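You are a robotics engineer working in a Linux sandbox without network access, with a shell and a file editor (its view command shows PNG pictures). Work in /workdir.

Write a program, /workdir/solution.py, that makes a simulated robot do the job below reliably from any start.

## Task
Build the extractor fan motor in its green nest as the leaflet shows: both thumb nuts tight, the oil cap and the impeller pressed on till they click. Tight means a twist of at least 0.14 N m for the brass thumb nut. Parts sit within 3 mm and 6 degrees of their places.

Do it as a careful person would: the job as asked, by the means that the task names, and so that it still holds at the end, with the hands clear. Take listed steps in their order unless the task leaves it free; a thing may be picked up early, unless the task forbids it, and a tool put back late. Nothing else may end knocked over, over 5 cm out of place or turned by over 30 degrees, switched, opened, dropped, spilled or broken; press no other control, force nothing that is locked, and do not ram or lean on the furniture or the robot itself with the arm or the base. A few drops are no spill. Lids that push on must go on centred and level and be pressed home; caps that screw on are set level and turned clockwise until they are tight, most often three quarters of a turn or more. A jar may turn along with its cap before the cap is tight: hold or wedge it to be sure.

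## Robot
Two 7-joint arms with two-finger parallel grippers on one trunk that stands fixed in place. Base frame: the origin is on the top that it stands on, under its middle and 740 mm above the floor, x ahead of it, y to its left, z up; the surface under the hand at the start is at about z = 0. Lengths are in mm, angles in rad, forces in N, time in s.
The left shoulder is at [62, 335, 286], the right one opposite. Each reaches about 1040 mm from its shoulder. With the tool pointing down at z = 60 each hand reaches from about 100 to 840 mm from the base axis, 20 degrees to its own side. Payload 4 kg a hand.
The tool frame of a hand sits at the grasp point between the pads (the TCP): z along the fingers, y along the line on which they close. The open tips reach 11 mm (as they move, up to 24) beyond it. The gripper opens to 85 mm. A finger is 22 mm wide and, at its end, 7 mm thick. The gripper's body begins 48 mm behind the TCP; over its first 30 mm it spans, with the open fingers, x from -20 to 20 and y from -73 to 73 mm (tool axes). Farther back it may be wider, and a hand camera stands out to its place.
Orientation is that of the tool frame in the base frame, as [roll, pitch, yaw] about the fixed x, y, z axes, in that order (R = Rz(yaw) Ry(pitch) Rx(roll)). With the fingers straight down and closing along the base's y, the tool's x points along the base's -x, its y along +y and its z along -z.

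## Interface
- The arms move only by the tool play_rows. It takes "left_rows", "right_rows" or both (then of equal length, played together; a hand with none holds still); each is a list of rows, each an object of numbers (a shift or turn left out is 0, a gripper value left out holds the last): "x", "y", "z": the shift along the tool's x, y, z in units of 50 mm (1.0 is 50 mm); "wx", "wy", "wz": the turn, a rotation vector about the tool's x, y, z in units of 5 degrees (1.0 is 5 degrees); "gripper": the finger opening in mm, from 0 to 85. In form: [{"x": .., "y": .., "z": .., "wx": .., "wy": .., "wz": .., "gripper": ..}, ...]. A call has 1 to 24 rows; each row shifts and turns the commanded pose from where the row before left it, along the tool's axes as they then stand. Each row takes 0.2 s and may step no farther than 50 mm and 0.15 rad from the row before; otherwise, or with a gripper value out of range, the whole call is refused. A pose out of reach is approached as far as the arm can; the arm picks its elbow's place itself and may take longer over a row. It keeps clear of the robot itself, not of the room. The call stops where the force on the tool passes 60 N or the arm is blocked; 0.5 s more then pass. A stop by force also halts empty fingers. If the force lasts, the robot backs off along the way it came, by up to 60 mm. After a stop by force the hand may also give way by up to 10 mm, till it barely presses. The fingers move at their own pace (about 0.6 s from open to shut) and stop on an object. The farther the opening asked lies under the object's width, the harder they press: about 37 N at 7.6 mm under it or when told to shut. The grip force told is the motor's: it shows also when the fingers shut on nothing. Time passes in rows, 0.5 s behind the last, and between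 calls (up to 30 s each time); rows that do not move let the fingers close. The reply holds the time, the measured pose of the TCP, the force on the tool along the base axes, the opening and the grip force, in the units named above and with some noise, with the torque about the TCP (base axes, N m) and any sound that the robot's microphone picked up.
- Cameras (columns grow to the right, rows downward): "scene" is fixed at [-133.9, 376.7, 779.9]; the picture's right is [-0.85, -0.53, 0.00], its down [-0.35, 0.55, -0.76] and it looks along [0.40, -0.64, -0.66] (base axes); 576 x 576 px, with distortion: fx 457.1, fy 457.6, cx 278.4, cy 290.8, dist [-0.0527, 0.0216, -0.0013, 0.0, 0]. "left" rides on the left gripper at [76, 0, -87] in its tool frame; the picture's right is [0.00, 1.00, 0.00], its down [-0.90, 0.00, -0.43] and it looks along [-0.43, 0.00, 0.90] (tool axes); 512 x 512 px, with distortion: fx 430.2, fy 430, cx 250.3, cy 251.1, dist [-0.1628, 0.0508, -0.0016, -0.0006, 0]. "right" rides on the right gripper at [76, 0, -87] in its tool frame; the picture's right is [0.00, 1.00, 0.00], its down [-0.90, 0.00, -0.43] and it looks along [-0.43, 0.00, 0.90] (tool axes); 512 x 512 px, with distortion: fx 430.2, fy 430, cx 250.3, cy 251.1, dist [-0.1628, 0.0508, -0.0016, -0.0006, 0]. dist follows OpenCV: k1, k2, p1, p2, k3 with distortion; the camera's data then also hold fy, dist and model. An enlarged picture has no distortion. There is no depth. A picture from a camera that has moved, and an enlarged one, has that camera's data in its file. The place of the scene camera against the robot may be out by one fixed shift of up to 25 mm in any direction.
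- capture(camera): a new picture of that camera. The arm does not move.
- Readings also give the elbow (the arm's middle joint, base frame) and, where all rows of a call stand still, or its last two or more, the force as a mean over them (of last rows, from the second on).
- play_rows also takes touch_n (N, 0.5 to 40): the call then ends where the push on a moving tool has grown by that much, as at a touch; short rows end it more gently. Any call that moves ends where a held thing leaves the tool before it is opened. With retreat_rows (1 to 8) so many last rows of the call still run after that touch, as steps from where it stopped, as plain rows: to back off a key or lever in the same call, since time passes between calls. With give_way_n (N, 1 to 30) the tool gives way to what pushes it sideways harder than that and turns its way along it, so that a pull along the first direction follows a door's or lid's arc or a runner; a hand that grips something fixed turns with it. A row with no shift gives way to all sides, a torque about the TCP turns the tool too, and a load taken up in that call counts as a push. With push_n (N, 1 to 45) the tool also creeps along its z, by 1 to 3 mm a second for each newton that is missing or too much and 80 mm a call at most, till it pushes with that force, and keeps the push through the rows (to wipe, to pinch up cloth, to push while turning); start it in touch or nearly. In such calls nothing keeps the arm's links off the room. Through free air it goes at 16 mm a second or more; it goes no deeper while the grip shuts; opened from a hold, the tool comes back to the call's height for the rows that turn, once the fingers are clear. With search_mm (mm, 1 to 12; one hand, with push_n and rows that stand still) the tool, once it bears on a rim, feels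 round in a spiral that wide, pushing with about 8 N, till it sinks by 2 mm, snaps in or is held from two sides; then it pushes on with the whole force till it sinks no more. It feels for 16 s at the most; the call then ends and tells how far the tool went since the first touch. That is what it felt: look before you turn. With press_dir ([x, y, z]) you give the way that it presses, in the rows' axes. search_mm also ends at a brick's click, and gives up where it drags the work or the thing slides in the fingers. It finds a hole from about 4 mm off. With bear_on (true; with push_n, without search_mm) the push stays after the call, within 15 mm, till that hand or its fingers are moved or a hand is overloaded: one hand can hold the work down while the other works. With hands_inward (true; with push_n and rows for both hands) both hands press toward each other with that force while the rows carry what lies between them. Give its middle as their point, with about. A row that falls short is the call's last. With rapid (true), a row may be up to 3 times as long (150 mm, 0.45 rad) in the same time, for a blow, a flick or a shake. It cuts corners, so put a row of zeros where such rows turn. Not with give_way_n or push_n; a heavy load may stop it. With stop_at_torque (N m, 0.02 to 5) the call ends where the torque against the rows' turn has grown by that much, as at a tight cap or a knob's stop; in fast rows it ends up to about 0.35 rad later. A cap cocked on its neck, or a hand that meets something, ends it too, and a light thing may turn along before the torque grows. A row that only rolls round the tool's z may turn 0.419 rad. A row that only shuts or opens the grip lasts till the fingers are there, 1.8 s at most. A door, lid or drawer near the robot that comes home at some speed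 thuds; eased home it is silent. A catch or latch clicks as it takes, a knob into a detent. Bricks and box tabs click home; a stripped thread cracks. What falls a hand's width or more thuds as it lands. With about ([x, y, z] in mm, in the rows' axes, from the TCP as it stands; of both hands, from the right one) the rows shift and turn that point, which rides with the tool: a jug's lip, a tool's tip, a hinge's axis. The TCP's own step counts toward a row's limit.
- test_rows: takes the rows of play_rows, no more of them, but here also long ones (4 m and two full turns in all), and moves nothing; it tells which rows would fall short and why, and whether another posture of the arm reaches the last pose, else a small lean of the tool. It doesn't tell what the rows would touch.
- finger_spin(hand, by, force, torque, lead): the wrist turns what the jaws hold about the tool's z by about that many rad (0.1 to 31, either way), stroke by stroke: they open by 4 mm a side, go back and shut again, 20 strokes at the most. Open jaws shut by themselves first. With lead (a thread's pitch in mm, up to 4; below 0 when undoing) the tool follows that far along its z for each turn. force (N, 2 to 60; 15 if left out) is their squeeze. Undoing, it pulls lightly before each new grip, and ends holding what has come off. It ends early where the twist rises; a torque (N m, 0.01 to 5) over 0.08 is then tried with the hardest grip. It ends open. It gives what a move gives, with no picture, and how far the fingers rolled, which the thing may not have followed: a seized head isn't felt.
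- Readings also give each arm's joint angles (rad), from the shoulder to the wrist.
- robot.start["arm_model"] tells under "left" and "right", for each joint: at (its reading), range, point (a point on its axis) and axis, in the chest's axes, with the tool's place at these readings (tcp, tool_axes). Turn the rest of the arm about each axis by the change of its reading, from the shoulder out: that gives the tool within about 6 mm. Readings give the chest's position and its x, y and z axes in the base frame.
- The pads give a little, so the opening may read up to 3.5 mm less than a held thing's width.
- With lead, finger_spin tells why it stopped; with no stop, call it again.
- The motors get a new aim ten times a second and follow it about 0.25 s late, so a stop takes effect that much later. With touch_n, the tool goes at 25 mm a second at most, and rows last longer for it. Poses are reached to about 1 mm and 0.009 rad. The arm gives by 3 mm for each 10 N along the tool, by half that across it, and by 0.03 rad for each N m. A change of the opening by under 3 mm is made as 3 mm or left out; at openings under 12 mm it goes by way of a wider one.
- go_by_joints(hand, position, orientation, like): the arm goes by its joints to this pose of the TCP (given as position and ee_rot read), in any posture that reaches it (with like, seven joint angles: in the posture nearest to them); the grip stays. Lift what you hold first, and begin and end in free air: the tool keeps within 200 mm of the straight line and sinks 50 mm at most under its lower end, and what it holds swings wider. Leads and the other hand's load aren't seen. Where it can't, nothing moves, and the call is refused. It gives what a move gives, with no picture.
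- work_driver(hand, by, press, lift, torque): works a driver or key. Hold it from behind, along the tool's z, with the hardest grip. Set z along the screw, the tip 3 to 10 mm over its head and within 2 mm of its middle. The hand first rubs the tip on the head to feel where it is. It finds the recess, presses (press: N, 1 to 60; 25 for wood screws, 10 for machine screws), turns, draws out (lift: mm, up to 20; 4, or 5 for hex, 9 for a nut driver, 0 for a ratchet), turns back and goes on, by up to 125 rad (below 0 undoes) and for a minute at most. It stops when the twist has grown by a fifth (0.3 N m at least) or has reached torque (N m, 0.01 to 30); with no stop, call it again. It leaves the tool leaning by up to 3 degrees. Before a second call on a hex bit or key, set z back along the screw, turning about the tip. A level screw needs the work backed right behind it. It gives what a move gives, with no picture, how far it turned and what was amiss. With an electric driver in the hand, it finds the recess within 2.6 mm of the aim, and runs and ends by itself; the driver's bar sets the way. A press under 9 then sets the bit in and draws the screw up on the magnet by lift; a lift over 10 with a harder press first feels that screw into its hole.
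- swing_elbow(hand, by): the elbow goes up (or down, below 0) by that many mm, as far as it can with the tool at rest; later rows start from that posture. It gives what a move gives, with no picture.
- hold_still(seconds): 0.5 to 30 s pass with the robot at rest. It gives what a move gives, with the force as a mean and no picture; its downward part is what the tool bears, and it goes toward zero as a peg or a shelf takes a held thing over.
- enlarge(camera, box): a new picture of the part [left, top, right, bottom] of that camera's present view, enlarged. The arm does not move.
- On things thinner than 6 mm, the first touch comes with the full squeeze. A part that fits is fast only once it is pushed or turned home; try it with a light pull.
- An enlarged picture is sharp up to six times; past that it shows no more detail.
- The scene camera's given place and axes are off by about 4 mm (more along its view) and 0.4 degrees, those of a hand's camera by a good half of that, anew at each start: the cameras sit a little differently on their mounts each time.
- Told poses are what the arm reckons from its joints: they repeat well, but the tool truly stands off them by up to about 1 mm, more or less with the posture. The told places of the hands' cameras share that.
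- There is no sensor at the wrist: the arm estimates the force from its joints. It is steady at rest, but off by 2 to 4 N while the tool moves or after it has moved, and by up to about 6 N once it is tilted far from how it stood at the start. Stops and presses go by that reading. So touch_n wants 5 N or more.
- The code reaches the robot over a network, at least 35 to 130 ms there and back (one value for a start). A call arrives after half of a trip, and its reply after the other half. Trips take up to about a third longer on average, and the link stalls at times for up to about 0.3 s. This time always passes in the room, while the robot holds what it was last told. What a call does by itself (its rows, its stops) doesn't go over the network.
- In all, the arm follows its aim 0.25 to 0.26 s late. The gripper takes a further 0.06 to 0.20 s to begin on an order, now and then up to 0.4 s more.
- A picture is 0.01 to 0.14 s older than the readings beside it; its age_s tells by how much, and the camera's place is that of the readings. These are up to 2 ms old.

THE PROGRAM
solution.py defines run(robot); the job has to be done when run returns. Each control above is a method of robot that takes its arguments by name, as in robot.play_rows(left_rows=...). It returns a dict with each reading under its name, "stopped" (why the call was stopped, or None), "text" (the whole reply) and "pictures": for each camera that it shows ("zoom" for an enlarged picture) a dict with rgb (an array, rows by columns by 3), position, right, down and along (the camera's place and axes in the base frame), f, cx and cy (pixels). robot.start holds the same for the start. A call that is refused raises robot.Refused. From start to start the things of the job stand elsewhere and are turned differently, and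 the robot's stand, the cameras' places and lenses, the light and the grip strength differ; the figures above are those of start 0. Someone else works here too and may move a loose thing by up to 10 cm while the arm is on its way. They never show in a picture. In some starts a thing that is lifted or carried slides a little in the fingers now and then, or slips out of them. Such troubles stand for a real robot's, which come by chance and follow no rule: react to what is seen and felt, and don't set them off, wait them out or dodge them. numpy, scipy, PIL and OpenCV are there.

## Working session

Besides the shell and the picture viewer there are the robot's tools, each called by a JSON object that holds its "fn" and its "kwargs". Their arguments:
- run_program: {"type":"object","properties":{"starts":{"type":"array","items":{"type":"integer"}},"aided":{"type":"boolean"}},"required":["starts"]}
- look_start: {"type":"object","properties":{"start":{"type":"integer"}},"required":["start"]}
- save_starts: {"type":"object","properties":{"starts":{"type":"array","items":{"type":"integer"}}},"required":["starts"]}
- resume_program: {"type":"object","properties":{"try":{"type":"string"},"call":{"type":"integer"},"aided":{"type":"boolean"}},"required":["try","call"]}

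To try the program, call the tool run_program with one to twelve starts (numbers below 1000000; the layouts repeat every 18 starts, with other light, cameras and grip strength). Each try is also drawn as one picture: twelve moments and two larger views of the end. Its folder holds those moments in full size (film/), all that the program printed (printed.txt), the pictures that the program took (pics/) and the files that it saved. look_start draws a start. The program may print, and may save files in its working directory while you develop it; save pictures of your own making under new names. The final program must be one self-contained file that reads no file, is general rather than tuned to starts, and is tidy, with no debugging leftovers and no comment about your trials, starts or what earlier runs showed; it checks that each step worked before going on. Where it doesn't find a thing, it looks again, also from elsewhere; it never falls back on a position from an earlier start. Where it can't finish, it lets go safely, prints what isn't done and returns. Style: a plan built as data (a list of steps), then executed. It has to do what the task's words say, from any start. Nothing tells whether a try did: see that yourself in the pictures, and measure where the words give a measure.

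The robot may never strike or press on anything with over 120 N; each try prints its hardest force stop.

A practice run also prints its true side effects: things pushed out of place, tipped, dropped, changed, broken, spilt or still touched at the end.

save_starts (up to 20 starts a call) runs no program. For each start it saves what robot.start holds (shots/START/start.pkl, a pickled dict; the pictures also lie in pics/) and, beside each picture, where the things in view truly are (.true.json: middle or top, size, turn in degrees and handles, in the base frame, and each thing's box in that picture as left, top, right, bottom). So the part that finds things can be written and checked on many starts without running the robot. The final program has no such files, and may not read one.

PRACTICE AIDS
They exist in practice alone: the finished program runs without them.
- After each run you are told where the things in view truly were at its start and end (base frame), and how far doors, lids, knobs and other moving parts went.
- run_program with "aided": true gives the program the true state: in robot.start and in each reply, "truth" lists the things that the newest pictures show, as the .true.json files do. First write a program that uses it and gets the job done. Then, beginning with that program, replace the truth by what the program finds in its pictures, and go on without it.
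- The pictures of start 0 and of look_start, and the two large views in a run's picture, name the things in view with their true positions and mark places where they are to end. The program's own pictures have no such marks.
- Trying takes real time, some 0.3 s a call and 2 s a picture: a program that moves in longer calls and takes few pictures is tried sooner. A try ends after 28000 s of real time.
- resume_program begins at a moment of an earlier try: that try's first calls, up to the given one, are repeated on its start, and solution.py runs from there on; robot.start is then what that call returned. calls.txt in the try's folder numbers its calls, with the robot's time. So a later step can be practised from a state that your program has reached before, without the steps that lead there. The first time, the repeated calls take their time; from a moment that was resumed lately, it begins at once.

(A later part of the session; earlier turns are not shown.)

```bash
cd /workdir && cat src/40_arm.py src/50_grasping.py
```

```text
# ---------------------------------------------------------------- an arm

FINGERS_DOWN = np.diag([1.0, -1.0, -1.0])
UPPER_ARM, FOREARM, HAND = 420.8, 314.3, 309.5
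OPEN = 85.0


class Trouble(Exception):
    """Something went otherwise than planned."""


class Arm:
    """Moves one arm and takes the pictures of its camera. tool is its measured pose, aim the commanded one."""

    def __init__(self, robot, side):
        self.robot, self.side, start = robot, side, robot.start
        self.outward = 1 if side == 'left' else -1
        self.shoulder = np.add(start['chest position'], [*start['arm_model'][side]['point'][0][:2], 0])
        self.heard = ''
        self.read(start)
        self.aim, self.mount = self.tool, Pose()
        self.lens = View(start['pictures'][side])
        self.lens.camera = self.tool.inverse() @ self.lens.camera

    def read(self, reply):
        position, angles, self.width, self.joints, self.force, self.torque = (
            reply[f'{self.side}_{name}']
            for name in ('position', 'ee_rot', 'grip_width', 'joint angles', 'ft_force', 'ft_torque'))
        self.heard += str(reply.get('heard', ''))
        self.tool = Pose(position, Rotation.from_euler('xyz', angles).as_matrix())
        return reply

    def call(self, control, **arguments):
        """Runs one of the robot's own routines with this hand."""
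        reply = self.read(getattr(self.robot, control)(hand=self.side, **arguments))
        self.aim = self.tool
        return reply

    def play(self, rows, **options):
        return self.read(self.robot.play_rows(**{f'{self.side}_rows': rows}, **options))

    def follow(self, poses, stride=48.0, twist=0.145, opening=None, **options):
        """Goes through the poses in straight lines, by stride mm and twist rad a row at most."""
        rows, at = [], self.aim
        for pose in poses:
            shift, rotation = pose.p - at.p, turn_of(at.R.T @ pose.R)
            n = max(1, math.ceil(np.linalg.norm(shift) / stride), math.ceil(np.linalg.norm(rotation) / twist))
            for k in range(n):
                steps = [*(shift @ at.R @ turn(rotation * k / n) / 50), *(np.degrees(rotation) / 5)]
                rows.append({name: float(step / n) for name, step in zip(('x', 'y', 'z', 'wx', 'wy', 'wz'), steps)})
            at = pose
        if opening is not None:
            rows[0]['gripper'] = float(min(opening, OPEN))
        if np.linalg.norm(at.p - self.aim.p) > 12 and not options:
            rows += [{}] * 2
        for first in range(0, len(rows), 24):
            reply = self.play(rows[first:first + 24], **options)
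            if reply['stopped']:
                break
        off = self.tool.p - at.p
        trust = 1.0 if reply['stopped'] or np.linalg.norm(off) > 1.2 else 0.55
        self.aim = Pose(at.p + trust * off, at.R @ turn(trust * turn_of(at.R.T @ self.tool.R)))
        return reply

    def go(self, *poses, **options):
        """A move through free air, which has to arrive."""
        for way, allowed in ((poses, 1.5), (poses[-1:], 3.0)):
            reply = self.follow(way, **options)
            if reply['stopped']:
                raise Trouble(f'the {self.side} arm was stopped: {reply["stopped"]}')
            miss = self.tool.inverse() @ poses[-1]
            miss = max(np.linalg.norm(miss.p), 120 * np.linalg.norm(turn_of(miss.R)))
            if miss < allowed:
                return
            if miss > 25:
                break
        raise Trouble(f'the {self.side} arm fell short of its aim')

    def push(self, force, rows=6, **options):
        """Presses straight down with that force."""
        reply = self.play([{}] * rows, push_n=force, press_dir=[float(c) for c in -self.tool.R[2]], **options)
        self.aim = self.tool
        return reply

    def roll(self, by, opening=None):
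        """Sets the fingers, if asked, and then turns the tool about its own axis."""
        n = math.ceil(abs(by) / 0.41) or 1
        fingers = [] if opening is None else [{'gripper': float(opening)}]
        reply = self.play(fingers + [{'wz': math.degrees(by / n) / 5}] * n)
        self.aim = self.tool
        if reply['stopped']:
            raise Trouble(f'the {self.side} arm was stopped: {reply["stopped"]}')

    def set_fingers(self, opening):
        return self.play([{'gripper': float(np.clip(opening, 0, OPEN))}])

    def posture(self, tool):
        """Bearing and distance of the wrist from the shoulder, height of the TCP, lean (two) and spin of the tool."""
        wrist = tool.p - HAND * tool.R[:, 2] - self.shoulder
        bearing = math.atan2(wrist[1], wrist[0])
        axes = about_z(-bearing) @ tool.R
        lean = swing(-UP, axes[:, 2])
        across = lean.T @ axes[:, 0]
        return np.array([bearing, math.hypot(*wrist[:2]), tool.p[2], *turn_of(lean)[:2], math.atan2(across[1], across[0])])

    def tool_at(self, bearing, distance, height, lean_x=0.0, lean_y=0.0, spin=0.0):
        axes = about_z(bearing) @ turn([lean_x, lean_y, 0]) @ about_z(spin) @ FINGERS_DOWN
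        x, y, _ = self.shoulder + distance * about_z(bearing)[:, 0] + HAND * axes[:, 2]
        return Pose((x, y, height), axes)

    def reaches(self, tool):
        """Whether the arm gets there with its elbow up and its joints clear of their stops."""
        bearing, distance, height, _, _, spin = self.posture(tool)
        rise = height - HAND * tool.R[2, 2] - self.shoulder[2]
        fold = (distance ** 2 + rise ** 2 - UPPER_ARM ** 2 - FOREARM ** 2) / (2 * UPPER_ARM * FOREARM)
        if not -0.795 < fold < 0.9 or not -1.3 < self.outward * bearing < 1.9 or abs(spin) > 2.6:
            return False
        elbow = math.acos(fold)
        pitch = math.atan2(distance, rise) + math.atan2(UPPER_ARM * math.sin(elbow), FOREARM + UPPER_ARM * fold)
        along = tool.R[:, 2] @ about_z(bearing) @ about_y(pitch)
        return along[2] > math.cos(1.9) and along[0] > -0.1

    def route(self, goal, height):
        """Poses from the present one to the goal: up to the height, round the shoulder, and down."""
        a, b = self.posture(self.aim), self.posture(goal)
        a[5] += 2 * math.pi * round((-self.outward * self.joints[6] - a[5]) / (2 * math.pi))
        a[2], b[2] = max(a[2], height), max(b[2], height)
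        fine = [self.tool_at(*(a + (b - a) * share)) for share in np.linspace(0, 1, 21)]
        rows = max(max(np.linalg.norm(q.p - p.p) / 47, np.linalg.norm(turn_of(p.R.T @ q.R)) / 0.14)
                   for p, q in zip(fine, fine[1:])) * 20
        return [self.tool_at(*(a + (b - a) * share)) for share in np.linspace(0, 1, math.ceil(rows) + 1)]

    def raise_elbow(self):
        if abs(self.joints[2]) > 0.4:
            self.call('swing_elbow', by=200.0)

    def picture(self, box):
        picture = self.robot.enlarge(camera=self.side, box=[int(edge) for edge in box])['pictures']['zoom']
        return View(picture, self.mount, [(fingers_shape(round(self.width, 1)), self.tool)])

    def look_at(self, points, border=8):
        """An enlarged picture that takes in the points."""
        pixels = self.lens.project((self.tool @ self.lens.camera @ self.mount @ self.lens.camera.inverse()).inverse()(points))
        low, high, full = pixels.min(0), pixels.max(0), self.lens.size[0]
        size = np.clip((high - low).max() + 2 * border, full / 5, full)
        corner = np.clip((low + high - size) / 2, 0, full - size)
        return self.picture([*corner, *(corner + size)])

    def calibrate(self):
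        """Finds how the camera really sits, from where it sees the open pads."""
        pads = pads_shape(self.width)
        views = [self.look_at(self.tool(pads.edges[side * pads.edges[:, 1] > 0, :3]), 20) for side in (-1, 1)]
        for view in views:
            view.covers = []
        camera = views[0].camera
        seen = best(fit(pads, self.tool.shifted(camera.R[:, 2] * depth), views, slack=5.0, tilt=0.006, spin=0.006,
                        span=8.0, pivot=self.lens.camera.p) for depth in np.arange(-12, 13, 3))
        if seen.score < 0.7:
            raise Trouble(f'the {self.side} camera does not show its fingers clearly')
        self.mount = self.mount @ camera.inverse() @ self.tool @ seen.pose.inverse() @ camera


# ---------------------------------------------------------------- choosing how to take hold

LEANS = np.radians([0, 10, -10, 18, -18, 26, -26, 35, -35, 45, -45, 55, -55])
LEAST_ROOM = 0.8


def clearance(tool, blocks, points):
    """The least gap between blocks that ride with the tool and some points; below 0 if one is inside."""
    local = tool.inverse()(points).astype(np.float32)
    local = local[(np.abs(local[:, :2]) < 125).all(1)]
    gap = 25.0
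    for low, high in np.array(blocks, np.float32).reshape(-1, 3, 2).transpose(0, 2, 1):
        gap = np.maximum(low - local, local - high).max(1).min(initial=gap)
    return float(gap)


def lowest(tool, blocks):
    """The height of the blocks' lowest corner."""
    return tool.p[2] + (np.reshape(blocks, (-1, 3, 2)) * tool.R[2][:, None]).min(2).sum(1).min()


@dataclass
class Hold:
    """A way for an arm to hold a thing: held is the thing's pose in the tool's axes."""
    arm: Arm
    kind: Kind
    grip: Grip
    held: Pose
    opening: float = OPEN

    @property
    def lean(self):
        return math.acos(np.clip(-self.held.R[2, 2], -1, 1))

    @property
    def pose(self):
        return self.arm.tool @ self.held

    def tool_for(self, pose):
        return pose @ self.held.inverse()

    def room(self, pose, points, opening):
        """How much room the hand has with the thing at that pose; below 0 where it can't be there."""
        tool, fingers = self.tool_for(pose), finger_blocks(self.grip.width, min(opening, OPEN))
        if not (self.arm.reaches(tool) and self.arm.reaches(tool.raised(80))):
            return -1.0
        if lowest(tool, fingers) < 0.5 or lowest(tool, BODY) < 10:
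            return -1.0
        return min(clearance(tool, fingers, points), clearance(tool, BODY, points) - 4)

    def strain(self, pose):
        """A measure of how awkward the arm stands with the thing at that pose."""
        _, distance, _, lean_x, lean_y, spin = self.arm.posture(self.tool_for(pose))
        return (5 * math.hypot(lean_x, lean_y) + 0.25 * spin ** 2
                + max(0, 275 - distance) / 15 + max(0, distance - 520) / 60)


def tool_poses(thing, grip):
    """The poses of the tool from which its pads close on the grip."""
    axis, point = thing.pose.R[:, 2], thing.pose(grip.point)
    level = abs(axis[2]) > 0.9
    if grip.across is not None:
        closings = [side * thing.pose.R @ grip.across for side in (-1, 1)]
    elif level:
        closings = [thing.pose.R @ about_z(k * math.pi / 12)[:, 0] for k in range(24)]
    else:
        closings = [side * unit(np.cross(axis, UP)) for side in (-1, 1)]
    pads = finger_blocks(grip.width, grip.width)
    for closing in (c for c in closings if abs(c[2]) < 0.3):
        down = -np.sign(axis[2]) * axis if level else unit(closing * closing[2] - UP)
        for lean in LEANS:
            along = turn(closing * lean) @ down
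            axes = np.column_stack([np.cross(closing, along), closing, along])
            touch = [np.clip(-15 * lean, -6.5, 6.5), 0, tip_reach(grip.width) - grip.bite]
            tool = Pose(point - axes @ touch, axes)
            yield tool.raised(np.clip(1.5 - lowest(tool, pads), 0, 3))


def ways_to_pick(thing, arms, bench):
    """(cost, hold) for each way to take the thing from where it lies, the best first."""
    points, ways = bench.obstacles(thing.middle, without=thing), []
    for rank, grip in enumerate(thing.kind.grips):
        for tool in tool_poses(thing, grip):
            reaching = [arm for arm in arms if arm.reaches(tool)]
            own = finger_blocks(grip.width + 2, min(grip.width + 12, OPEN)) + BODY
            if not reaching or clearance(tool, own, thing.cloud) < 0.1:
                continue
            for arm in reaching:
                hold = Hold(arm, thing.kind, grip, tool.inverse() @ thing.pose, min(grip.width + 12, OPEN))
                room = hold.room(thing.pose, points, hold.opening)
                if room < 4:
                    hold.opening = min(grip.width + 6, OPEN)
                    room = hold.room(thing.pose, points, hold.opening) - 0.01
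                    room = min(room, 4)
                if room > LEAST_ROOM:
                    ways.append((hold.strain(thing.pose) + 10 / room + 3 * rank + 3 * arms.index(arm), hold))
    return sorted(ways, key=lambda way: way[0])


def best_way_down(hold, poses, points):
    """(cost, pose) for the best of the poses in which to leave the held thing; None if the hand fits none."""
    rooms = ((hold.room(pose, points, hold.grip.width + 4), pose) for pose in poses)
    return min(((hold.strain(pose) + 8 / room, pose) for room, pose in rooms if room > LEAST_ROOM),
               key=lambda way: way[0], default=None)


def like_poses(kind, pose):
    turns = kind.folds or 24
    return [pose @ standing(0, 0, 0, k * 2 * math.pi / turns) for k in range(turns)]


def way_to_seat(thing, seat, most_lean, arms, bench):
    """The best (hold, pose at the seat) that takes the thing there in one go; None if there is none."""
    points, found, known = bench.obstacles(seat.p, without=thing), [], {}
    for cost, hold in ways_to_pick(thing, arms, bench):
        if hold.lean > most_lean + 0.01 or found and cost > min(way[0] for way in found):
            continue
        alike = (hold.arm, hold.grip, round(hold.held.R[0, 2], 2), thing.kind.folds and round(hold.held.yaw, 2))
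        if alike not in known:
            known[alike] = best_way_down(hold, like_poses(thing.kind, seat), points)
            if known[alike]:
                found.append((cost + known[alike][0], hold, known[alike][1]))
    return min(found, key=lambda way: way[0])[1:] if found else None


def rests_from(hold, pose):
    """The axes in which the held thing can be set down: upright, or from upside down on its side."""
    axis, closing = pose.R[:, 2], hold.tool_for(pose).R[:, 1]
    if axis[2] > -0.6:
        return [swing(axis, UP) @ pose.R]
    sideways = [swing(axis, side * unit(np.cross(closing, UP))) @ pose.R for side in (-1, 1)]
    return [axes for axes in sideways if SIDE in hold.kind.falls and (not hold.kind.folds or abs(axes[2, 0]) < 0.2)]


def rest_poses(hold, pose, spot):
    """Poses of the held thing lying at a spot, turned every way."""
    shape = hold.kind.shape
    for axes in rests_from(hold, pose):
        for k in range(16):
            turned = about_z(k * math.pi / 8) @ axes
            yield Pose([*(spot - turned @ shape.middle)[:2], -(shape.edges[:, :3] @ turned[2]).min()], turned)


def way_to_spot(thing, holds, bench, serves):
    """The first of the holds that can lay the thing on a free spot in a pose that serves, and that pose."""
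    spots = bench.free_spots(thing.middle, thing)
    for hold in holds:
        roomy = [spot for spot in spots if 285 < np.linalg.norm((spot - hold.arm.shoulder)[:2]) < 690]
        for spot in roomy[:40:5]:
            points = bench.obstacles(spot, without=thing)
            poses = [pose for pose in rest_poses(hold, thing.pose, spot) if hold.arm.reaches(hold.tool_for(pose))
                     and clearance(pose, [np.column_stack([thing.kind.shape.low, thing.kind.shape.high]).ravel()], points) > 12]
            for _ in range(3):
                way = best_way_down(hold, poses, points)
                if way is None:
                    break
                if serves(way[1]):
                    return hold, way[1]
                poses.remove(way[1])
    return None
```

```bash
cd /workdir && cat src/60_building.py
```

```text
# ---------------------------------------------------------------- the plan

@dataclass
class Step:
    """A part goes to place (mm) on the part of the step named by onto, and slides for the last entry mm of its way.

    finish is 'set', 'screw' or 'press'; lean is how far the hand may lean from the part's axis.
    """
    name: str
    kind: Kind
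    onto: str
    place: tuple
    entry: float
    finish: str = 'set'
    lean: float = 0.0
    on_shaft: bool = False
    short: float = 3.0


PLAN = [
    Step('studded bracket', BRACKET, 'nest', (0, 0, 9), 8, lean=0.35),
    Step('lower bush', BUSH, 'studded bracket', (0, 0, 3.4), 8.5, lean=0.35),
    Step('stator core', CORE, 'studded bracket', (0, 0, 25.5), 46, lean=0.35),
    Step('field coil', COIL, 'stator core', (0, 34.95, -6.7), 14, lean=0.35),
    Step('rotor', ROTOR, 'lower bush', (0, 0, 2.3), 36.5, lean=0.97),
    Step('spacer', SPACER, 'rotor', (0, 0, 39), 56, on_shaft=True),
    Step('bridge bracket', BRIDGE, 'studded bracket', (0, 0, 41.7), 45, lean=0.35, on_shaft=True),
    Step('first thumb nut', NUT, 'studded bracket', (STUD_X, 0, 61), 10, 'screw', short=7.3),
    Step('second thumb nut', NUT, 'studded bracket', (-STUD_X, 0, 61), 10, 'screw', short=7.3),
    Step('upper bush', BUSH, 'bridge bracket', (0, 0, 18.4), 40.5, on_shaft=True),
    Step('felt ring', FELT, 'upper bush', (0, 0, 16.7), 24, on_shaft=True),
    Step('oil cap', CAP, 'bridge bracket', (0, 0, 27), 32, 'press', on_shaft=True, short=7),
    Step('impeller', IMPELLER, 'rotor', (0, 0, 84), 11, 'press', on_shaft=True, short=9),
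]

LOOKOUTS = [(-1.15, 225, 390), (-0.85, 470, 345), (-0.3, 470, 345), (-0.3, 225, 390),
            (0.3, 470, 345), (0.85, 470, 345), (0.5, 225, 390), (1.15, 225, 390)]
LOOK_GAP = 24.0
PITCH, STROKE, TWIST = 0.8, 4.5, 0.2


# ---------------------------------------------------------------- doing it

class Builder:
    def __init__(self, robot):
        self.arms = [Arm(robot, 'right'), Arm(robot, 'left')]
        self.bench = Bench([(0, 0, 72)] + [(*arm.shoulder[:2], 52) for arm in self.arms])
        self.placed = {}
        self.active, self.hold = None, None

    # ---- moving about

    def park(self, arm):
        bearing = 0.2 if arm.side == 'left' else -1.1
        arm.go(*arm.route(arm.tool_at(bearing, 300, 350), 350))

    def travel(self, arm, goal, opening=None):
        """Takes the hand to the goal, high enough to clear what stands on the way."""
        if self.active not in (None, arm):
            self.park(self.active)
        self.active = arm
        blocks = BODY + finger_blocks(10, OPEN)
        if self.hold:
            cloud = self.hold.held(self.hold.kind.shape.cloud)
            blocks.append(np.column_stack([cloud.min(0), cloud.max(0)]).ravel())
        points = np.vstack([self.bench.heaps] + [thing.cloud for thing in self.bench.things])
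        for height in range(40, 400, 12):
            route = arm.route(goal, height)
            floor = 12 + self.bench.tallest_near([tool.p for tool in route])
            if all(lowest(tool, blocks) > floor and clearance(tool, blocks, points) > 8 for tool in route[:-1]):
                break
        arm.go(*route, goal, opening=opening, stride=24.0 if self.hold else 48.0)
        arm.raise_elbow()

    # ---- looking around

    def look_from(self, arm, lookouts):
        views = []
        for lookout in lookouts:
            self.travel(arm, arm.tool_at(*lookout), OPEN)
            views += [arm.picture(box) for box in ([0, 5, 300, 305], [212, 5, 512, 305])]
        return views

    def prepare(self):
        self.park(self.arms[1])
        for arm in self.arms:
            arm.calibrate()
        self.bench.update(self.look_from(self.arms[0], LOOKOUTS))
        if self.bench.nest is None:
            raise Trouble('the nest is not to be seen')
        self.placed['nest'] = self.bench.nest

    def look_around(self, point):
        """Looks again at the table round a point."""
        arm = self.arms[0]
        x, y, _ = point - arm.shoulder
        bearing, distance = math.atan2(y, x), np.clip(math.hypot(x, y) + 45, 225, 500)
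        aside = 60 / distance
        self.bench.update(self.look_from(arm, [(np.clip(bearing + d, -1.5, 1.2), distance, 390 if distance < 300 else 345)
                                               for d in (-aside, aside)]))

    def locate(self, kind):
        """The loose things of a kind, looked for again if none is known."""
        def known():
            return [thing for thing in self.bench.loose if thing.kind is kind]
        if not known():
            self.bench.update(self.look_from(self.arms[0], LOOKOUTS))
        if not known():
            raise Trouble(f'no {kind.name} is to be seen')
        return known()

    # ---- picking up

    def see_closely(self, arm, thing):
        """The thing's pose from near by."""
        view = arm.look_at(thing.cloud, 30)
        shape, covers = thing.kind.shape, [other.body for other in self.bench.things if other is not thing]
        resting = fit(shape, thing.pose, [view], (4, 4, 0.6), 0.002, 0.1, covers, span=8)
        leaning = fit(shape, resting.pose, [view], (2, 2, 1.5), 0.15, 0.1, covers)
        seen = leaning if leaning.score > resting.score + 0.06 else resting
        if seen.score < 0.35 or not Thing(thing.kind, seen.pose).has_its_colour([view]):
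            self.bench.loose.remove(thing)
            self.look_around(thing.middle)
            raise Trouble(f'the {thing.kind.name} is no longer where it was')
        return seen.pose

    def pick(self, thing, hold):
        arm, tool = hold.arm, hold.tool_for(thing.pose)
        rise = max(50.0, thing.cloud[:, 2].max() - lowest(tool, finger_blocks(hold.opening, hold.opening)) + 20)
        self.travel(arm, tool.shifted(-rise * tool.R[:, 2]), hold.opening)
        thing.pose = self.see_closely(arm, thing)
        tool = hold.tool_for(thing.pose)
        above = tool.shifted(-(rise - 10) * tool.R[:, 2])
        arm.go(above)
        arm.follow([tool], stride=5.0, touch_n=9)
        if np.linalg.norm(arm.tool.p - tool.p) > 2.5:
            arm.follow([above])
            self.look_around(thing.middle)
            raise Trouble(f'the fingers met something on their way to the {thing.kind.name}')
        arm.set_fingers(hold.grip.width - 8)
        self.bench.loose.remove(thing)
        self.hold = hold
        self.check_grip()
        arm.go(arm.aim.raised(25), stride=12.0)
        self.check_grip()

    def check_grip(self):
        hold = self.hold
        if not -3.8 < hold.arm.width - hold.grip.width < 1.8:
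            raise Trouble(f'the fingers do not hold the {hold.kind.name} as they should')

    def see_held(self):
        """Finds how the thing really sits between the fingers."""
        hold, arm = self.hold, self.hold.arm
        self.check_grip()
        view = arm.look_at(hold.pose(hold.kind.shape.cloud), 16)
        seen = fit(hold.kind.shape, hold.pose, [view], 1.5, 0.02, 0.02, span=6)
        if seen.score < 0.35:
            raise Trouble(f'the {hold.kind.name} is not to be seen between the fingers')
        hold.held = arm.tool.inverse() @ seen.pose

    def let_go(self, arm):
        if self.hold:
            arm.set_fingers(self.hold.grip.width + 4)
            self.hold = None
        arm.go(arm.tool.raised(65), stride=20.0)

    def lay_down(self, pose):
        hold, arm = self.hold, self.hold.arm
        self.travel(arm, hold.tool_for(pose.raised(30)))
        self.see_held()
        arm.go(hold.tool_for(pose.raised(6)))
        arm.follow([hold.tool_for(pose.raised(-1.2))], stride=2.0, touch_n=7)
        self.bench.loose.append(Thing(hold.kind, pose))
        self.let_go(arm)

    def fetch(self, step):
        """Picks the step's part up so that it can go to its seat, by way of the table if need be; gives the seat."""
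        def direct(thing):
            return way_to_seat(thing, self.seat(step), step.lean, self.arms, self.bench)

        for _ in range(4):
            things = self.locate(step.kind)
            for thing in things:
                if way := direct(thing):
                    self.pick(thing, way[0])
                    return way[1]
            for thing in things:
                def serves(pose):
                    before, thing.pose = thing.pose, pose
                    fine = pose.tilt > 1 or direct(thing)
                    thing.pose = before
                    return fine

                holds = [hold for _, hold in ways_to_pick(thing, self.arms, self.bench)]
                if way := way_to_spot(thing, holds, self.bench, serves):
                    self.pick(thing, way[0])
                    self.lay_down(way[1])
                    break
            else:
                raise Trouble(f'the hands cannot get at the {step.kind.name}')
        raise Trouble(f'the {step.kind.name} will not lie so that it can be taken')

    # ---- building in

    def seat(self, step):
        base = self.placed[step.onto]
        return standing(*base.pose(step.place), (base if base.kind.folds else self.bench.nest).pose.yaw)

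    def held_covers(self):
        return [(self.hold.kind.shape, self.hold.pose)] if self.hold else []

    def refit(self, things, view, slack, tilt, spin, span=0.0, pivot=None, covers=()):
        """Moves some things as one to where the view shows them; gives the score."""
        first = things[0].pose
        covers = [*covers, *self.held_covers(), *(other.body for other in self.bench.fixed if other not in things)]
        seen = fit([(thing.kind.shape, first.inverse() @ thing.pose) for thing in things], first, [view],
                   slack, tilt, spin, covers, span, pivot)
        if seen.score > 0.25:
            for thing in things:
                thing.pose = seen.pose @ first.inverse() @ thing.pose
        return seen.score

    def see_assembly(self, arm, covers=()):
        """Corrects where the nest and all in it stand, as this arm reckons from where it is now."""
        bench = self.bench
        view = arm.look_at(np.vstack([thing.cloud for thing in bench.fixed]))
        if self.refit(bench.fixed, view, (2, 2, 1), 0.003, 0.01, span=4, covers=covers) <= 0.25:
            raise Trouble('the nest is not clearly to be seen')
        if bench.built:
            view = arm.look_at(np.vstack([thing.cloud for thing in bench.built]))
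            self.refit(bench.built, view, (0.5, 0.5, 0.05), 0.002, 0.01, covers=covers)

    def see_shaft(self, arm):
        """Where the shaft's top end stands: the rotor may lean in its bush."""
        rotor = self.placed['rotor']
        tip = Thing(SHAFT_END, rotor.pose.raised(0))
        view = arm.look_at(tip.cloud, 20)
        self.refit([tip], view, (2, 2, 0.05), 0.01, 0.01, span=4)
        return tip.pose((0, 0, SHAFT_TOP))

    def insert(self, step, seat):
        """Takes the held part over its seat, lines it up by sight and lets it down by touch."""
        hold, arm = self.hold, self.hold.arm
        turned = standing(0, 0, 0, (self.seat(step).inverse() @ seat).yaw)
        self.travel(arm, hold.tool_for(seat.raised(step.entry + LOOK_GAP)))
        arm.heard = ''
        for _ in range(3):
            for gaps in ([9], [6.5, 4.5, 2.5]):
                self.see_held()
                self.see_assembly(arm)
                seat = self.seat(step) @ turned
                if step.on_shaft and len(gaps) == 1:
                    aside = (self.see_shaft(arm) - seat.p) * (1, 1, 0)
                mouth = seat.raised(step.entry).shifted(aside if step.on_shaft else 0)
                for gap in gaps:
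                    arm.go(hold.tool_for(mouth.raised(gap)), stride=12.0)
            log('   hover', hold.pose.p - mouth.p)
            path = [mouth.raised(-4), seat.raised(step.entry - 9)] if step.on_shaft else []
            if self.slide_down(seat, [pose for pose in path if pose.p[2] > seat.p[2]], step.short):
                return seat
            arm.go(arm.aim.raised(step.entry + LOOK_GAP - (hold.pose.p[2] - seat.p[2])), stride=10.0)
        raise Trouble(f'the {step.name} does not go into its place')

    def slide_down(self, seat, path, short):
        """Lowers the part along the path till it is at most short of the seat; on a rim it feels for the hole."""
        hold, arm = self.hold, self.hold.arm

        def gap():
            self.check_grip()
            log('   gap', hold.pose.p - seat.p, arm.force)
            return hold.pose.p[2] - seat.p[2]

        for _ in range(4):
            ahead = [pose for pose in path if pose.p[2] < hold.pose.p[2] - 1] + [seat.raised(-4)]
            arm.follow([hold.tool_for(pose) for pose in ahead], stride=2.5, touch_n=7)
            met = gap()
            for options in ({}, {'search_mm': 3}):
                if gap() > max(short, met - 2):
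                    arm.push(10, **options)
            if not short < gap() < met - 2:
                return gap() <= short
            arm.follow([arm.aim.raised(1.5)])
        return False

    def screw(self, step, seat):
        """Runs the nut down in light strokes, with the hand on the stud's axis, and then tightens it."""
        hold, arm = self.hold, self.hold.arm
        nut, width = hold.pose, hold.grip.width
        arm.set_fingers(width + 7)
        self.hold = None
        centre = Pose([*nut.p[:2], seat.p[2] + 10.5 + tip_reach(width)], FINGERS_DOWN)
        spin = arm.posture(arm.tool)[5]
        arm.go(Pose(centre.p, arm.tool_at(*arm.posture(centre)[:3], spin=spin).R))
        arm.roll(spin - STROKE / 2)
        for _ in range(math.ceil(2 * math.pi * (nut.p[2] - seat.p[2]) / PITCH / STROKE)):
            arm.roll(STROKE, width - 3)
            if arm.width < width - 2:
                raise Trouble('the nut is no longer between the fingers')
            arm.roll(-STROKE, width + 6)
        for _ in range(4):
            reply = arm.call('finger_spin', by=6.0, force=15.0, torque=TWIST, lead=PITCH)
            brief(reply, arm.side)
            if 'twist' in (reply['stopped'] or ''):
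                return
        raise Trouble('the nut does not come tight')

    def press(self, step, seat):
        """Pushes the part home, harder each time, till it clicks."""
        arm = self.hold.arm
        for force in (16, 24, 32, 40):
            if 'click' in arm.heard:
                break
            arm.push(force, rows=10)
            log('   press', force, self.hold.pose.p - seat.p, arm.force)
        if 'click' not in arm.heard:
            raise Trouble('it does not click')

    def confirm(self, step, arm, seat):
        """Checks by sight that the part sits in its place, and takes it for built in."""
        thing = Thing(step.kind, seat)
        self.see_assembly(arm, [thing.body])
        turned = standing(0, 0, 0, (self.seat(step).inverse() @ seat).yaw)
        thing.pose = self.seat(step) @ turned
        score = self.refit([thing], arm.look_at(thing.cloud, 20), (0.6, 0.6, 1.0), 0.02, 0.02, span=3)
        thing.pose = thing.pose @ turned.inverse()
        off = self.seat(step).inverse() @ thing.pose
        log('   confirm', step.name, round(score, 2), off.p, np.degrees(turn_of(off.R)))
        if score < 0.3 or np.linalg.norm(off.p) > 5 or off.tilt > 0.08:
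            raise Trouble(f'the {step.name} does not sit in its place')
        self.bench.built.append(thing)
        self.placed[step.name] = thing

    # ---- the steps

    def holding(self):
        """Whether something is between the fingers that were shut on the part."""
        return self.hold is not None and self.hold.arm.width > max(self.hold.grip.width - 6, 2.5)

    def recover(self):
        """Frees the hand after a mishap and looks how things stand."""
        arm = self.active
        arm.call('hold_still', seconds=0.5)
        if self.holding():
            raise Trouble('still holding')
        self.hold = None
        arm.go(arm.tool.raised(max(0, 170 - arm.tool.p[2]) + 2), stride=20.0)
        self.bench.update(self.look_from(self.arms[0], LOOKOUTS))

    def carry_out(self, step):
        for _ in range(6):
            try:
                seat = self.insert(step, self.fetch(step))
                arm = self.hold.arm
                if step.finish != 'set':
                    getattr(self, step.finish)(step, seat)
                self.let_go(arm)
                self.confirm(step, arm, seat)
                return
            except Trouble as trouble:
                print(f'{step.name}: {trouble}')
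                self.recover()
        raise Trouble(f'the {step.name} could not be built in')
```

```bash
cd /workdir && cat dev/lib.py dev/dbg.py dev/brief.py dev/e8.py dev/e9.py dev/mk.sh dev/lg.sh dev/mont.py
```

```text
import sys,pickle,json,glob,time,os
for _f in sorted(glob.glob('/workdir/src/*.py')): exec(compile(open(_f).read(),_f,'exec'))
from mont import mont
np.set_printoptions(precision=2,suppress=True,linewidth=200)
def load(f): return pickle.load(open(f,'rb'))
def over(view,bodies,covers=(),z=1,col=(255,0,255),im=None):
    if im is None: im=cv2.resize(np.ascontiguousarray(view.rgb[:,:,::-1]),None,fx=z,fy=z,interpolation=cv2.INTER_CUBIC)
    pts,_=view.visible(bodies,covers)
    for u in (view.project(pts)+.5)*z-.5:
        i,j=int(round(u[0])),int(round(u[1])); im[j:j+1+(z>1),i:i+1+(z>1)]=col
    return im
def pic(path):
    d=json.load(open(path.replace('.png','.json'))); d={k:(np.array(v) if isinstance(v,list) else v) for k,v in d.items()}
    d['rgb']=cv2.imread(path)[:,:,::-1].copy(); return d
CAM0=Pose([76,0,-87],np.array([[0,1,0],[-0.9022,0,-0.4313],[-0.4313,0,0.9022]]).T)
def bright(im,g=.6): return (255*(im/255.)**g).astype(np.uint8)
def kept(f):
    d=load(f); v=View(dict(rgb=d['rgb'],position=d['p'],right=d['R'][:,0],down=d['R'][:,1],along=d['R'][:,2],f=d['f'],cx=d['c'][0],cy=d['c'][1]))
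    if 'tool' in d: v.tool=Pose(*d['tool']); v.covers=[(fingers_shape(round(d['w'],1)),v.tool)]
    v.more=d; return v
NAMES={'studded bracket':BRACKET,'bronze bush':BUSH,'stator core':CORE,'field coil':COIL,'small cage rotor':ROTOR,'shaft spacer':SPACER,'bridge bracket':BRIDGE,'felt oil ring':FELT,'brass thumb nut':NUT,'oil cap':CAP,'impeller':IMPELLER,'rotor block':BLOCK}
def truth(s):
    out=[]
    for f in glob.glob(f'/workdir/shots/{s%18}/pics/*.true.json'):
        for t in json.load(open(f))['things']:
            if t['name'] in NAMES and not any(np.linalg.norm(np.subtract(t['centre'],c))<3 for _,c in out): out.append((NAMES[t['name']],np.array(t['centre'])))
    b={0:(470,-105),1:(470,-105),8:(470,-105),9:(470,-105),15:(470,-105),5:(520,-355),10:(470,-505),11:(470,-305)}.get(s%18,(520,-255) if s%18 in(6,7,13,16) else (520,-155))
    return out+[(NEST,np.array([b[0]-144+12.5,b[1]-51,17]))]
def survey(s):
    d=sorted(glob.glob(f'/workdir/runs/*_start{s}/sv0.pkl'))[-1][:-7]
    return [kept(f) for f in sorted(glob.glob(d+'sv*.pkl'))]
def draw_bench(B):
    im=np.where(cv2.morphologyEx((~B.open).astype(np.uint8),cv2.MORPH_OPEN,np.ones((3,3),np.uint8))[...,None]==0,220,90).astype(np.uint8).repeat(3,2); im=cv2.resize(im,None,fx=3,fy=3,interpolation=cv2.INTER_NEAREST)
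    for t in B.things:
        c=((t.cloud[:,:2]-B.ORIGIN)/B.CELL*3+1).astype(int); im[c[:,0],c[:,1]]=(0,0,255) if t.pose.tilt<.2 else (255,0,0)
    return np.ascontiguousarray(im[::-1,::-1][90:780,350:1250])
def compare(B,s):
    T=truth(s); out=[]
    for t in B.things:
        d=min([np.linalg.norm((t.middle-c)[:2]) for k,c in T if k is t.kind]+[999])
        if d>6 or t.pose.tilt>.2: out.append(f'ODD {t.kind.name} {t.middle.round()} tilt {t.pose.tilt:.2f} d={d:.0f}')
    return out+[f'missing {k.name}' for k in KINDS if B.missing(k)]
class Mock:
    def __init__(s,n): s.start=load(f'/workdir/shots/{n%18}/start.pkl')
def builder(s,views=None):
    b=Builder(Mock(s)); f=f'/workdir/tmp/bench{s}.pkl'
    if views is None and os.path.exists(f):
        d=load(f); K={k.name:k for k in KINDS}; B=b.bench
        B.open,B.heaps,B.used=d['open'],d['heaps'],d['used']
        for n,p,R in d['things']:
            t=Thing(K[n],Pose(p,R))
            if K[n] is NEST: B.nest=t
            else: B.loose.append(t)
    else:
        B=b.bench; B.update(views or survey(s))
        pickle.dump(dict(open=B.open,heaps=B.heaps,used=B.used,things=[(t.kind.name,t.pose.p,t.pose.R) for t in B.things]),open(f,'wb'))
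    b.placed['nest']=b.bench.nest
    return b
def truth_full(s):
    out=[]
    for f in glob.glob(f'/workdir/shots/{s%18}/pics/*.true.json'):
        for t in json.load(open(f))['things']:
            if t['name'] in NAMES and not any(np.linalg.norm(np.subtract(t['centre'],o['centre']))<3 for o in out): out.append(t)
    return out
def true_builder(s):
    b=Builder(Mock(s)); B=b.bench
    for o in truth_full(s):
        k=NAMES[o['name']]; rest=k.resting(SIDE if o['tilt']>45 else 0); P=standing(0,0,0,math.radians(o['yaw']))@rest
        P=P.shifted([*(np.array(o['centre'])-P(k.shape.middle))[:2],0]); B.loose.append(Thing(k,P))
    c=[c for k,c in truth(s) if k is NEST][0]
    B.nest=Thing(NEST,standing(c[0]-12.5,c[1],0,-math.pi/2)); b.placed['nest']=B.nest
    B.used=np.array([t.middle[:2] for t in B.things])
    g=B.ground; B.open=(g[...,0]>-20)&(g[...,0]<c[0]+225)&(g[...,1]<160)&(abs(g[...,1]-(c[1]-250))>8)
    unknown=(~B.open).astype(np.uint8); depth=cv2.distanceTransform(unknown,cv2.DIST_L2,5)*B.CELL
    tops=(g+np.clip(1.6*depth,22,290)[...,None]*UP)[::2,::2]; B.heaps=tops[(depth[::2,::2]>0)&(depth[::2,::2]<220)]
    return b
def dry_run(b,verbose=True):
    out=[]
    def pick(thing,hold):
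        b.bench.loose.remove(thing); b.hold=hold; out.append(f'{hold.arm.side[0]}{math.degrees(hold.lean):.0f}'+('' if hold.grip is hold.kind.grips[0] else '*'))
    def lay_down(pose):
        b.bench.loose.append(Thing(b.hold.kind,pose)); b.hold=None; out.append('>')
    b.pick,b.lay_down=pick,lay_down
    def locate(kind): return [t for t in b.bench.loose if t.kind is kind]
    b.locate=locate
    for step in PLAN:
        out.append(' '+step.name.split()[-1][:4]+':'); t0=time.time()
        try: seat=b.fetch(step)
        except (Trouble,IndexError) as e: out.append('FAIL'); seat=b.seat(step)
        if time.time()-t0>4: out.append(f'({time.time()-t0:.0f}s)')
        t=Thing(step.kind,seat); b.bench.built.append(t); b.placed[step.name]=t; b.hold=None
    return ''.join(out)

# ---- development hooks
import pickle, time, sys
np.set_printoptions(precision=2, suppress=True, linewidth=200)
_fit, _n, _log = fit, [0], open('log.txt', 'w')
_last = ['']
def log(*a):
    line = ' '.join(map(str, a))
    if line != _last[0]: print(line, file=_log, flush=True)
    _last[0] = line
def keep(name, view, **more):
    pickle.dump(dict(rgb=view.rgb, p=view.camera.p, R=view.camera.R, f=view.f, c=view.centre, **more), open(name+'.pkl','wb'))
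def fit(bodies, pose, views, slack, tilt, spin, covers=(), span=0.0, pivot=None):
    r = _fit(bodies, pose, views, slack, tilt, spin, covers, span, pivot)
    who = sys._getframe(1).f_code.co_name
    if who == '<genexpr>' or who == '<listcomp>': who = sys._getframe(3).f_code.co_name
    if who == 'refit': who = sys._getframe(2).f_code.co_name
    if who not in ('check', 'calibrate', 'best'):
        _n[0] += 1
        B = [(bodies, Pose())] if isinstance(bodies, Shape) else bodies
        name = next((k.name for k in KINDS if k.shape is B[0][0]), 'shaft end') + (f'+{len(B)-1}' if len(B) > 1 else '')
        log(f'  fit{_n[0]:03d} {who} {name} score {r.score:.2f} moved', r.pose(B[0][0].middle) - pose(B[0][0].middle), 'turned', np.degrees(turn_of(r.pose.R @ pose.R.T)), 'at', r.pose.p)
        v = views[0]
        im = cv2.resize((255*(v.rgb[:, :, ::-1]/255.)**.8).astype(np.uint8), None, fx=1.5, fy=1.5, interpolation=cv2.INTER_CUBIC)
        pts, _ = v.visible([(s, r.pose @ p) for s, p in B], covers)
        for u in (v.project(pts)+.5)*1.5-.5:
            i, j = int(round(u[0])), int(round(u[1])); im[j:j+2, i:i+2] = (255, 0, 255)
        cv2.imwrite(f'fit{_n[0]:03d}.jpg', im)
        names = [next((k.name for k in KINDS if k.shape is s), None) for s, _ in B]
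        tool = v.covers[0][1] if v.covers else Pose()
        keep(f'fit{_n[0]:03d}', v, tool=(tool.p, tool.R), w=_w[0], start=(pose.p, pose.R), end=(r.pose.p, r.pose.R), bodies=[(n, p.p, p.R) for n, (_, p) in zip(names, B)],
             covers=[(next((k.name for k in KINDS if k.shape is s), None), p.p, p.R) for s, p in covers])
    return r
_w, _read, _t = [85.], Arm.read, {}
def read(self, reply):
    _read(self, reply); _w[0] = self.width
    if reply.get('stopped'): log(f'  t={reply["t"]:.1f}', reply['stopped'].split(';')[0][11:90])
    for line in reply['text'].splitlines():
        if 'sound' in line or 'heard' in line: log(f'  t={reply["t"]:.1f}', line)
    return reply
Arm.read = read
def traced(cls, name):
    f = getattr(cls, name)
    def g(self, *a, **k):
        t = time.time()
        what = [getattr(x, 'name', None) or getattr(getattr(x, 'kind', None), 'name', '') for x in a]
        more = ''
        for x in a:
            if isinstance(x, Hold): more += f' {x.arm.side} lean {math.degrees(x.lean):.0f} w {x.grip.width} open {x.opening}'
            if isinstance(x, Thing): more += f' at {x.middle.round()} tilt {math.degrees(x.pose.tilt):.0f}'
        log(f'{name} {what[0] if what else ""}{more} [{t-_t0:.0f}s]')
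        return f(self, *a, **k)
    setattr(cls, name, g)
_t0 = time.time()
for _name in ('pick', 'lay_down', 'insert', 'look_around', 'prepare', 'recover', 'screw', 'press', 'confirm'):
    if hasattr(Builder, _name): traced(Builder, _name)
_update, _u = Bench.update, [0]
def update(self, views):
    _u[0] += 1
    for k, v in enumerate(views): keep(f'sv{k}' if _u[0] == 1 else f'look{_u[0]}_{k}', v)
    before = list(self.things)
    _update(self, views)
    log('  update: new', [(t.kind.name, t.middle.round().tolist(), round(math.degrees(t.pose.tilt))) for t in self.things if t not in before] if _u[0] > 1 else '', 'gone', [t.kind.name for t in before if t not in self.things], 'missing', [k.name for k in KINDS if self.missing(k)])
Bench.update = update

def _named():
    g = globals(); out = {}
    for k in KINDS:
        out[('kind', k.name)] = k
        for i, x in enumerate(k.grips): out[('grip', k.name, i)] = x
    for s in PLAN: out[('step', s.name)] = s
    for n, c in g.items():
        if isinstance(c, type) and c.__module__ == Pose.__module__: out[('class', n)] = c
    return out
class _Counted:
    def __init__(self, robot, n=0): self._r, self._n = robot, n
    def __getattr__(self, name):
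        f = getattr(self._r, name)
        if not callable(f) or isinstance(f, type): return f
        def g(*a, **k):
            r = f(*a, **k); self._n += 1; return r
        return g
def checkpoint(b, note=''):
    robot = b.arms[0].robot; ids = {id(v): k for k, v in _named().items()}; ids[id(robot)] = ('robot',)
    class P(pickle.Pickler):
        def persistent_id(self, o): return ids.get(id(o))
    ground, b.bench.ground = b.bench.ground, None
    with open(f'state{robot._n}.pkl', 'wb') as f: P(f).dump(b)
    b.bench.ground = ground
    log(f'#### checkpoint {robot._n} {note}')
def restore(robot, path):
    robot = _Counted(robot, int(path.split('state')[-1][:-4])); names = _named(); names[('robot',)] = robot
    class U(pickle.Unpickler):
        def persistent_load(self, k): return names[k]
    b = U(open(path, 'rb')).load(); b.bench.ground = Bench([]).ground; _u[0] = 1
    return b
def brief(r, side):
    keep = [l for l in r['text'].splitlines() if not l.startswith(('left', 'right_elbow', 'right_joint', 'right joints', 'chest') if side == 'right' else ('right', 'left_elbow', 'left_joint', 'left joints', 'chest'))]
    print(' | '.join(keep).replace(side + '_', ''), f'[{time.time()-_t0:.0f}s]')
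def tru(a, name, near):
    r = a.robot.capture(camera=a.side)
    return [{k: v for k, v in t.items() if k not in ('box', 'size', 'name', 'foot_top_z')} for t in r['truth'] if name in t['name'] and np.linalg.norm(np.subtract(t['centre'], near)[:2]) < 15]
def run(robot):
    b = Builder(_Counted(robot)); b.prepare()
    for step in PLAN[:7]:
        checkpoint(b, step.name)
        b.carry_out(step)
    checkpoint(b, 'end')
def run(robot):
    b = restore(robot, '/workdir/runs/023_start14/state250.pkl'); a = b.hold.arm; b.hold = None
    a.robot._n = 278; a.read(robot.start); a.aim = a.tool; b.confirm(PLAN[8], a, b.seat(PLAN[8]))
    for step in PLAN[9:]:
        checkpoint(b, step.name)
        seat = b.insert(step, b.fetch(step))
        arm = b.hold.arm
        if step.finish != 'set':
            checkpoint(b, 'before ' + step.finish); getattr(b, step.finish)(step, seat)
        b.let_go(arm); b.confirm(step, arm, seat)
    checkpoint(b, 'end')
#!/bin/bash
# mk.sh extra.py : builds solution.py from src plus a development main
cd /workdir; cat src/*.py ${@/#/dev/} > solution.py; python3 -m py_compile solution.py && wc -l solution.py
#!/bin/bash
# lg.sh RUN : the run's log, short
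cat /workdir/runs/$1_start*/log.txt | grep -v "see_closely\|see_assembly" | cut -c1-150 | sed 's/ (\(right\|left\) hand): the force on the tool changed by as much as was asked/ touch/; s/  */ /g; s/\[ /[/g; s/ \]/]/g'
import sys,pickle,numpy as np,cv2,os
def mont(files,out,cols=3,size=512,flip=True,label=True):
    ims=[]
    for f in files:
        if isinstance(f,np.ndarray): im=f
        elif f.endswith('.pkl'):
            im=pickle.load(open(f,'rb'))['rgb'][:,:,::-1]
            if flip: im=im[::-1,::-1]
        else: im=cv2.imread(f)
        im=cv2.resize(np.ascontiguousarray(im),(size,size),interpolation=cv2.INTER_AREA)
        if label and isinstance(f,str): cv2.putText(im,os.path.basename(f)[:-4],(4,14),0,0.45,(0,0,255),1)
        ims.append(im)
    while len(ims)%cols: ims.append(np.zeros_like(ims[0]))
    cv2.imwrite(out,np.vstack([np.hstack(ims[i:i+cols]) for i in range(0,len(ims),cols)]))
if __name__=='__main__':
    mont(sys.argv[4:],sys.argv[1],int(sys.argv[2]),int(sys.argv[3]))
```

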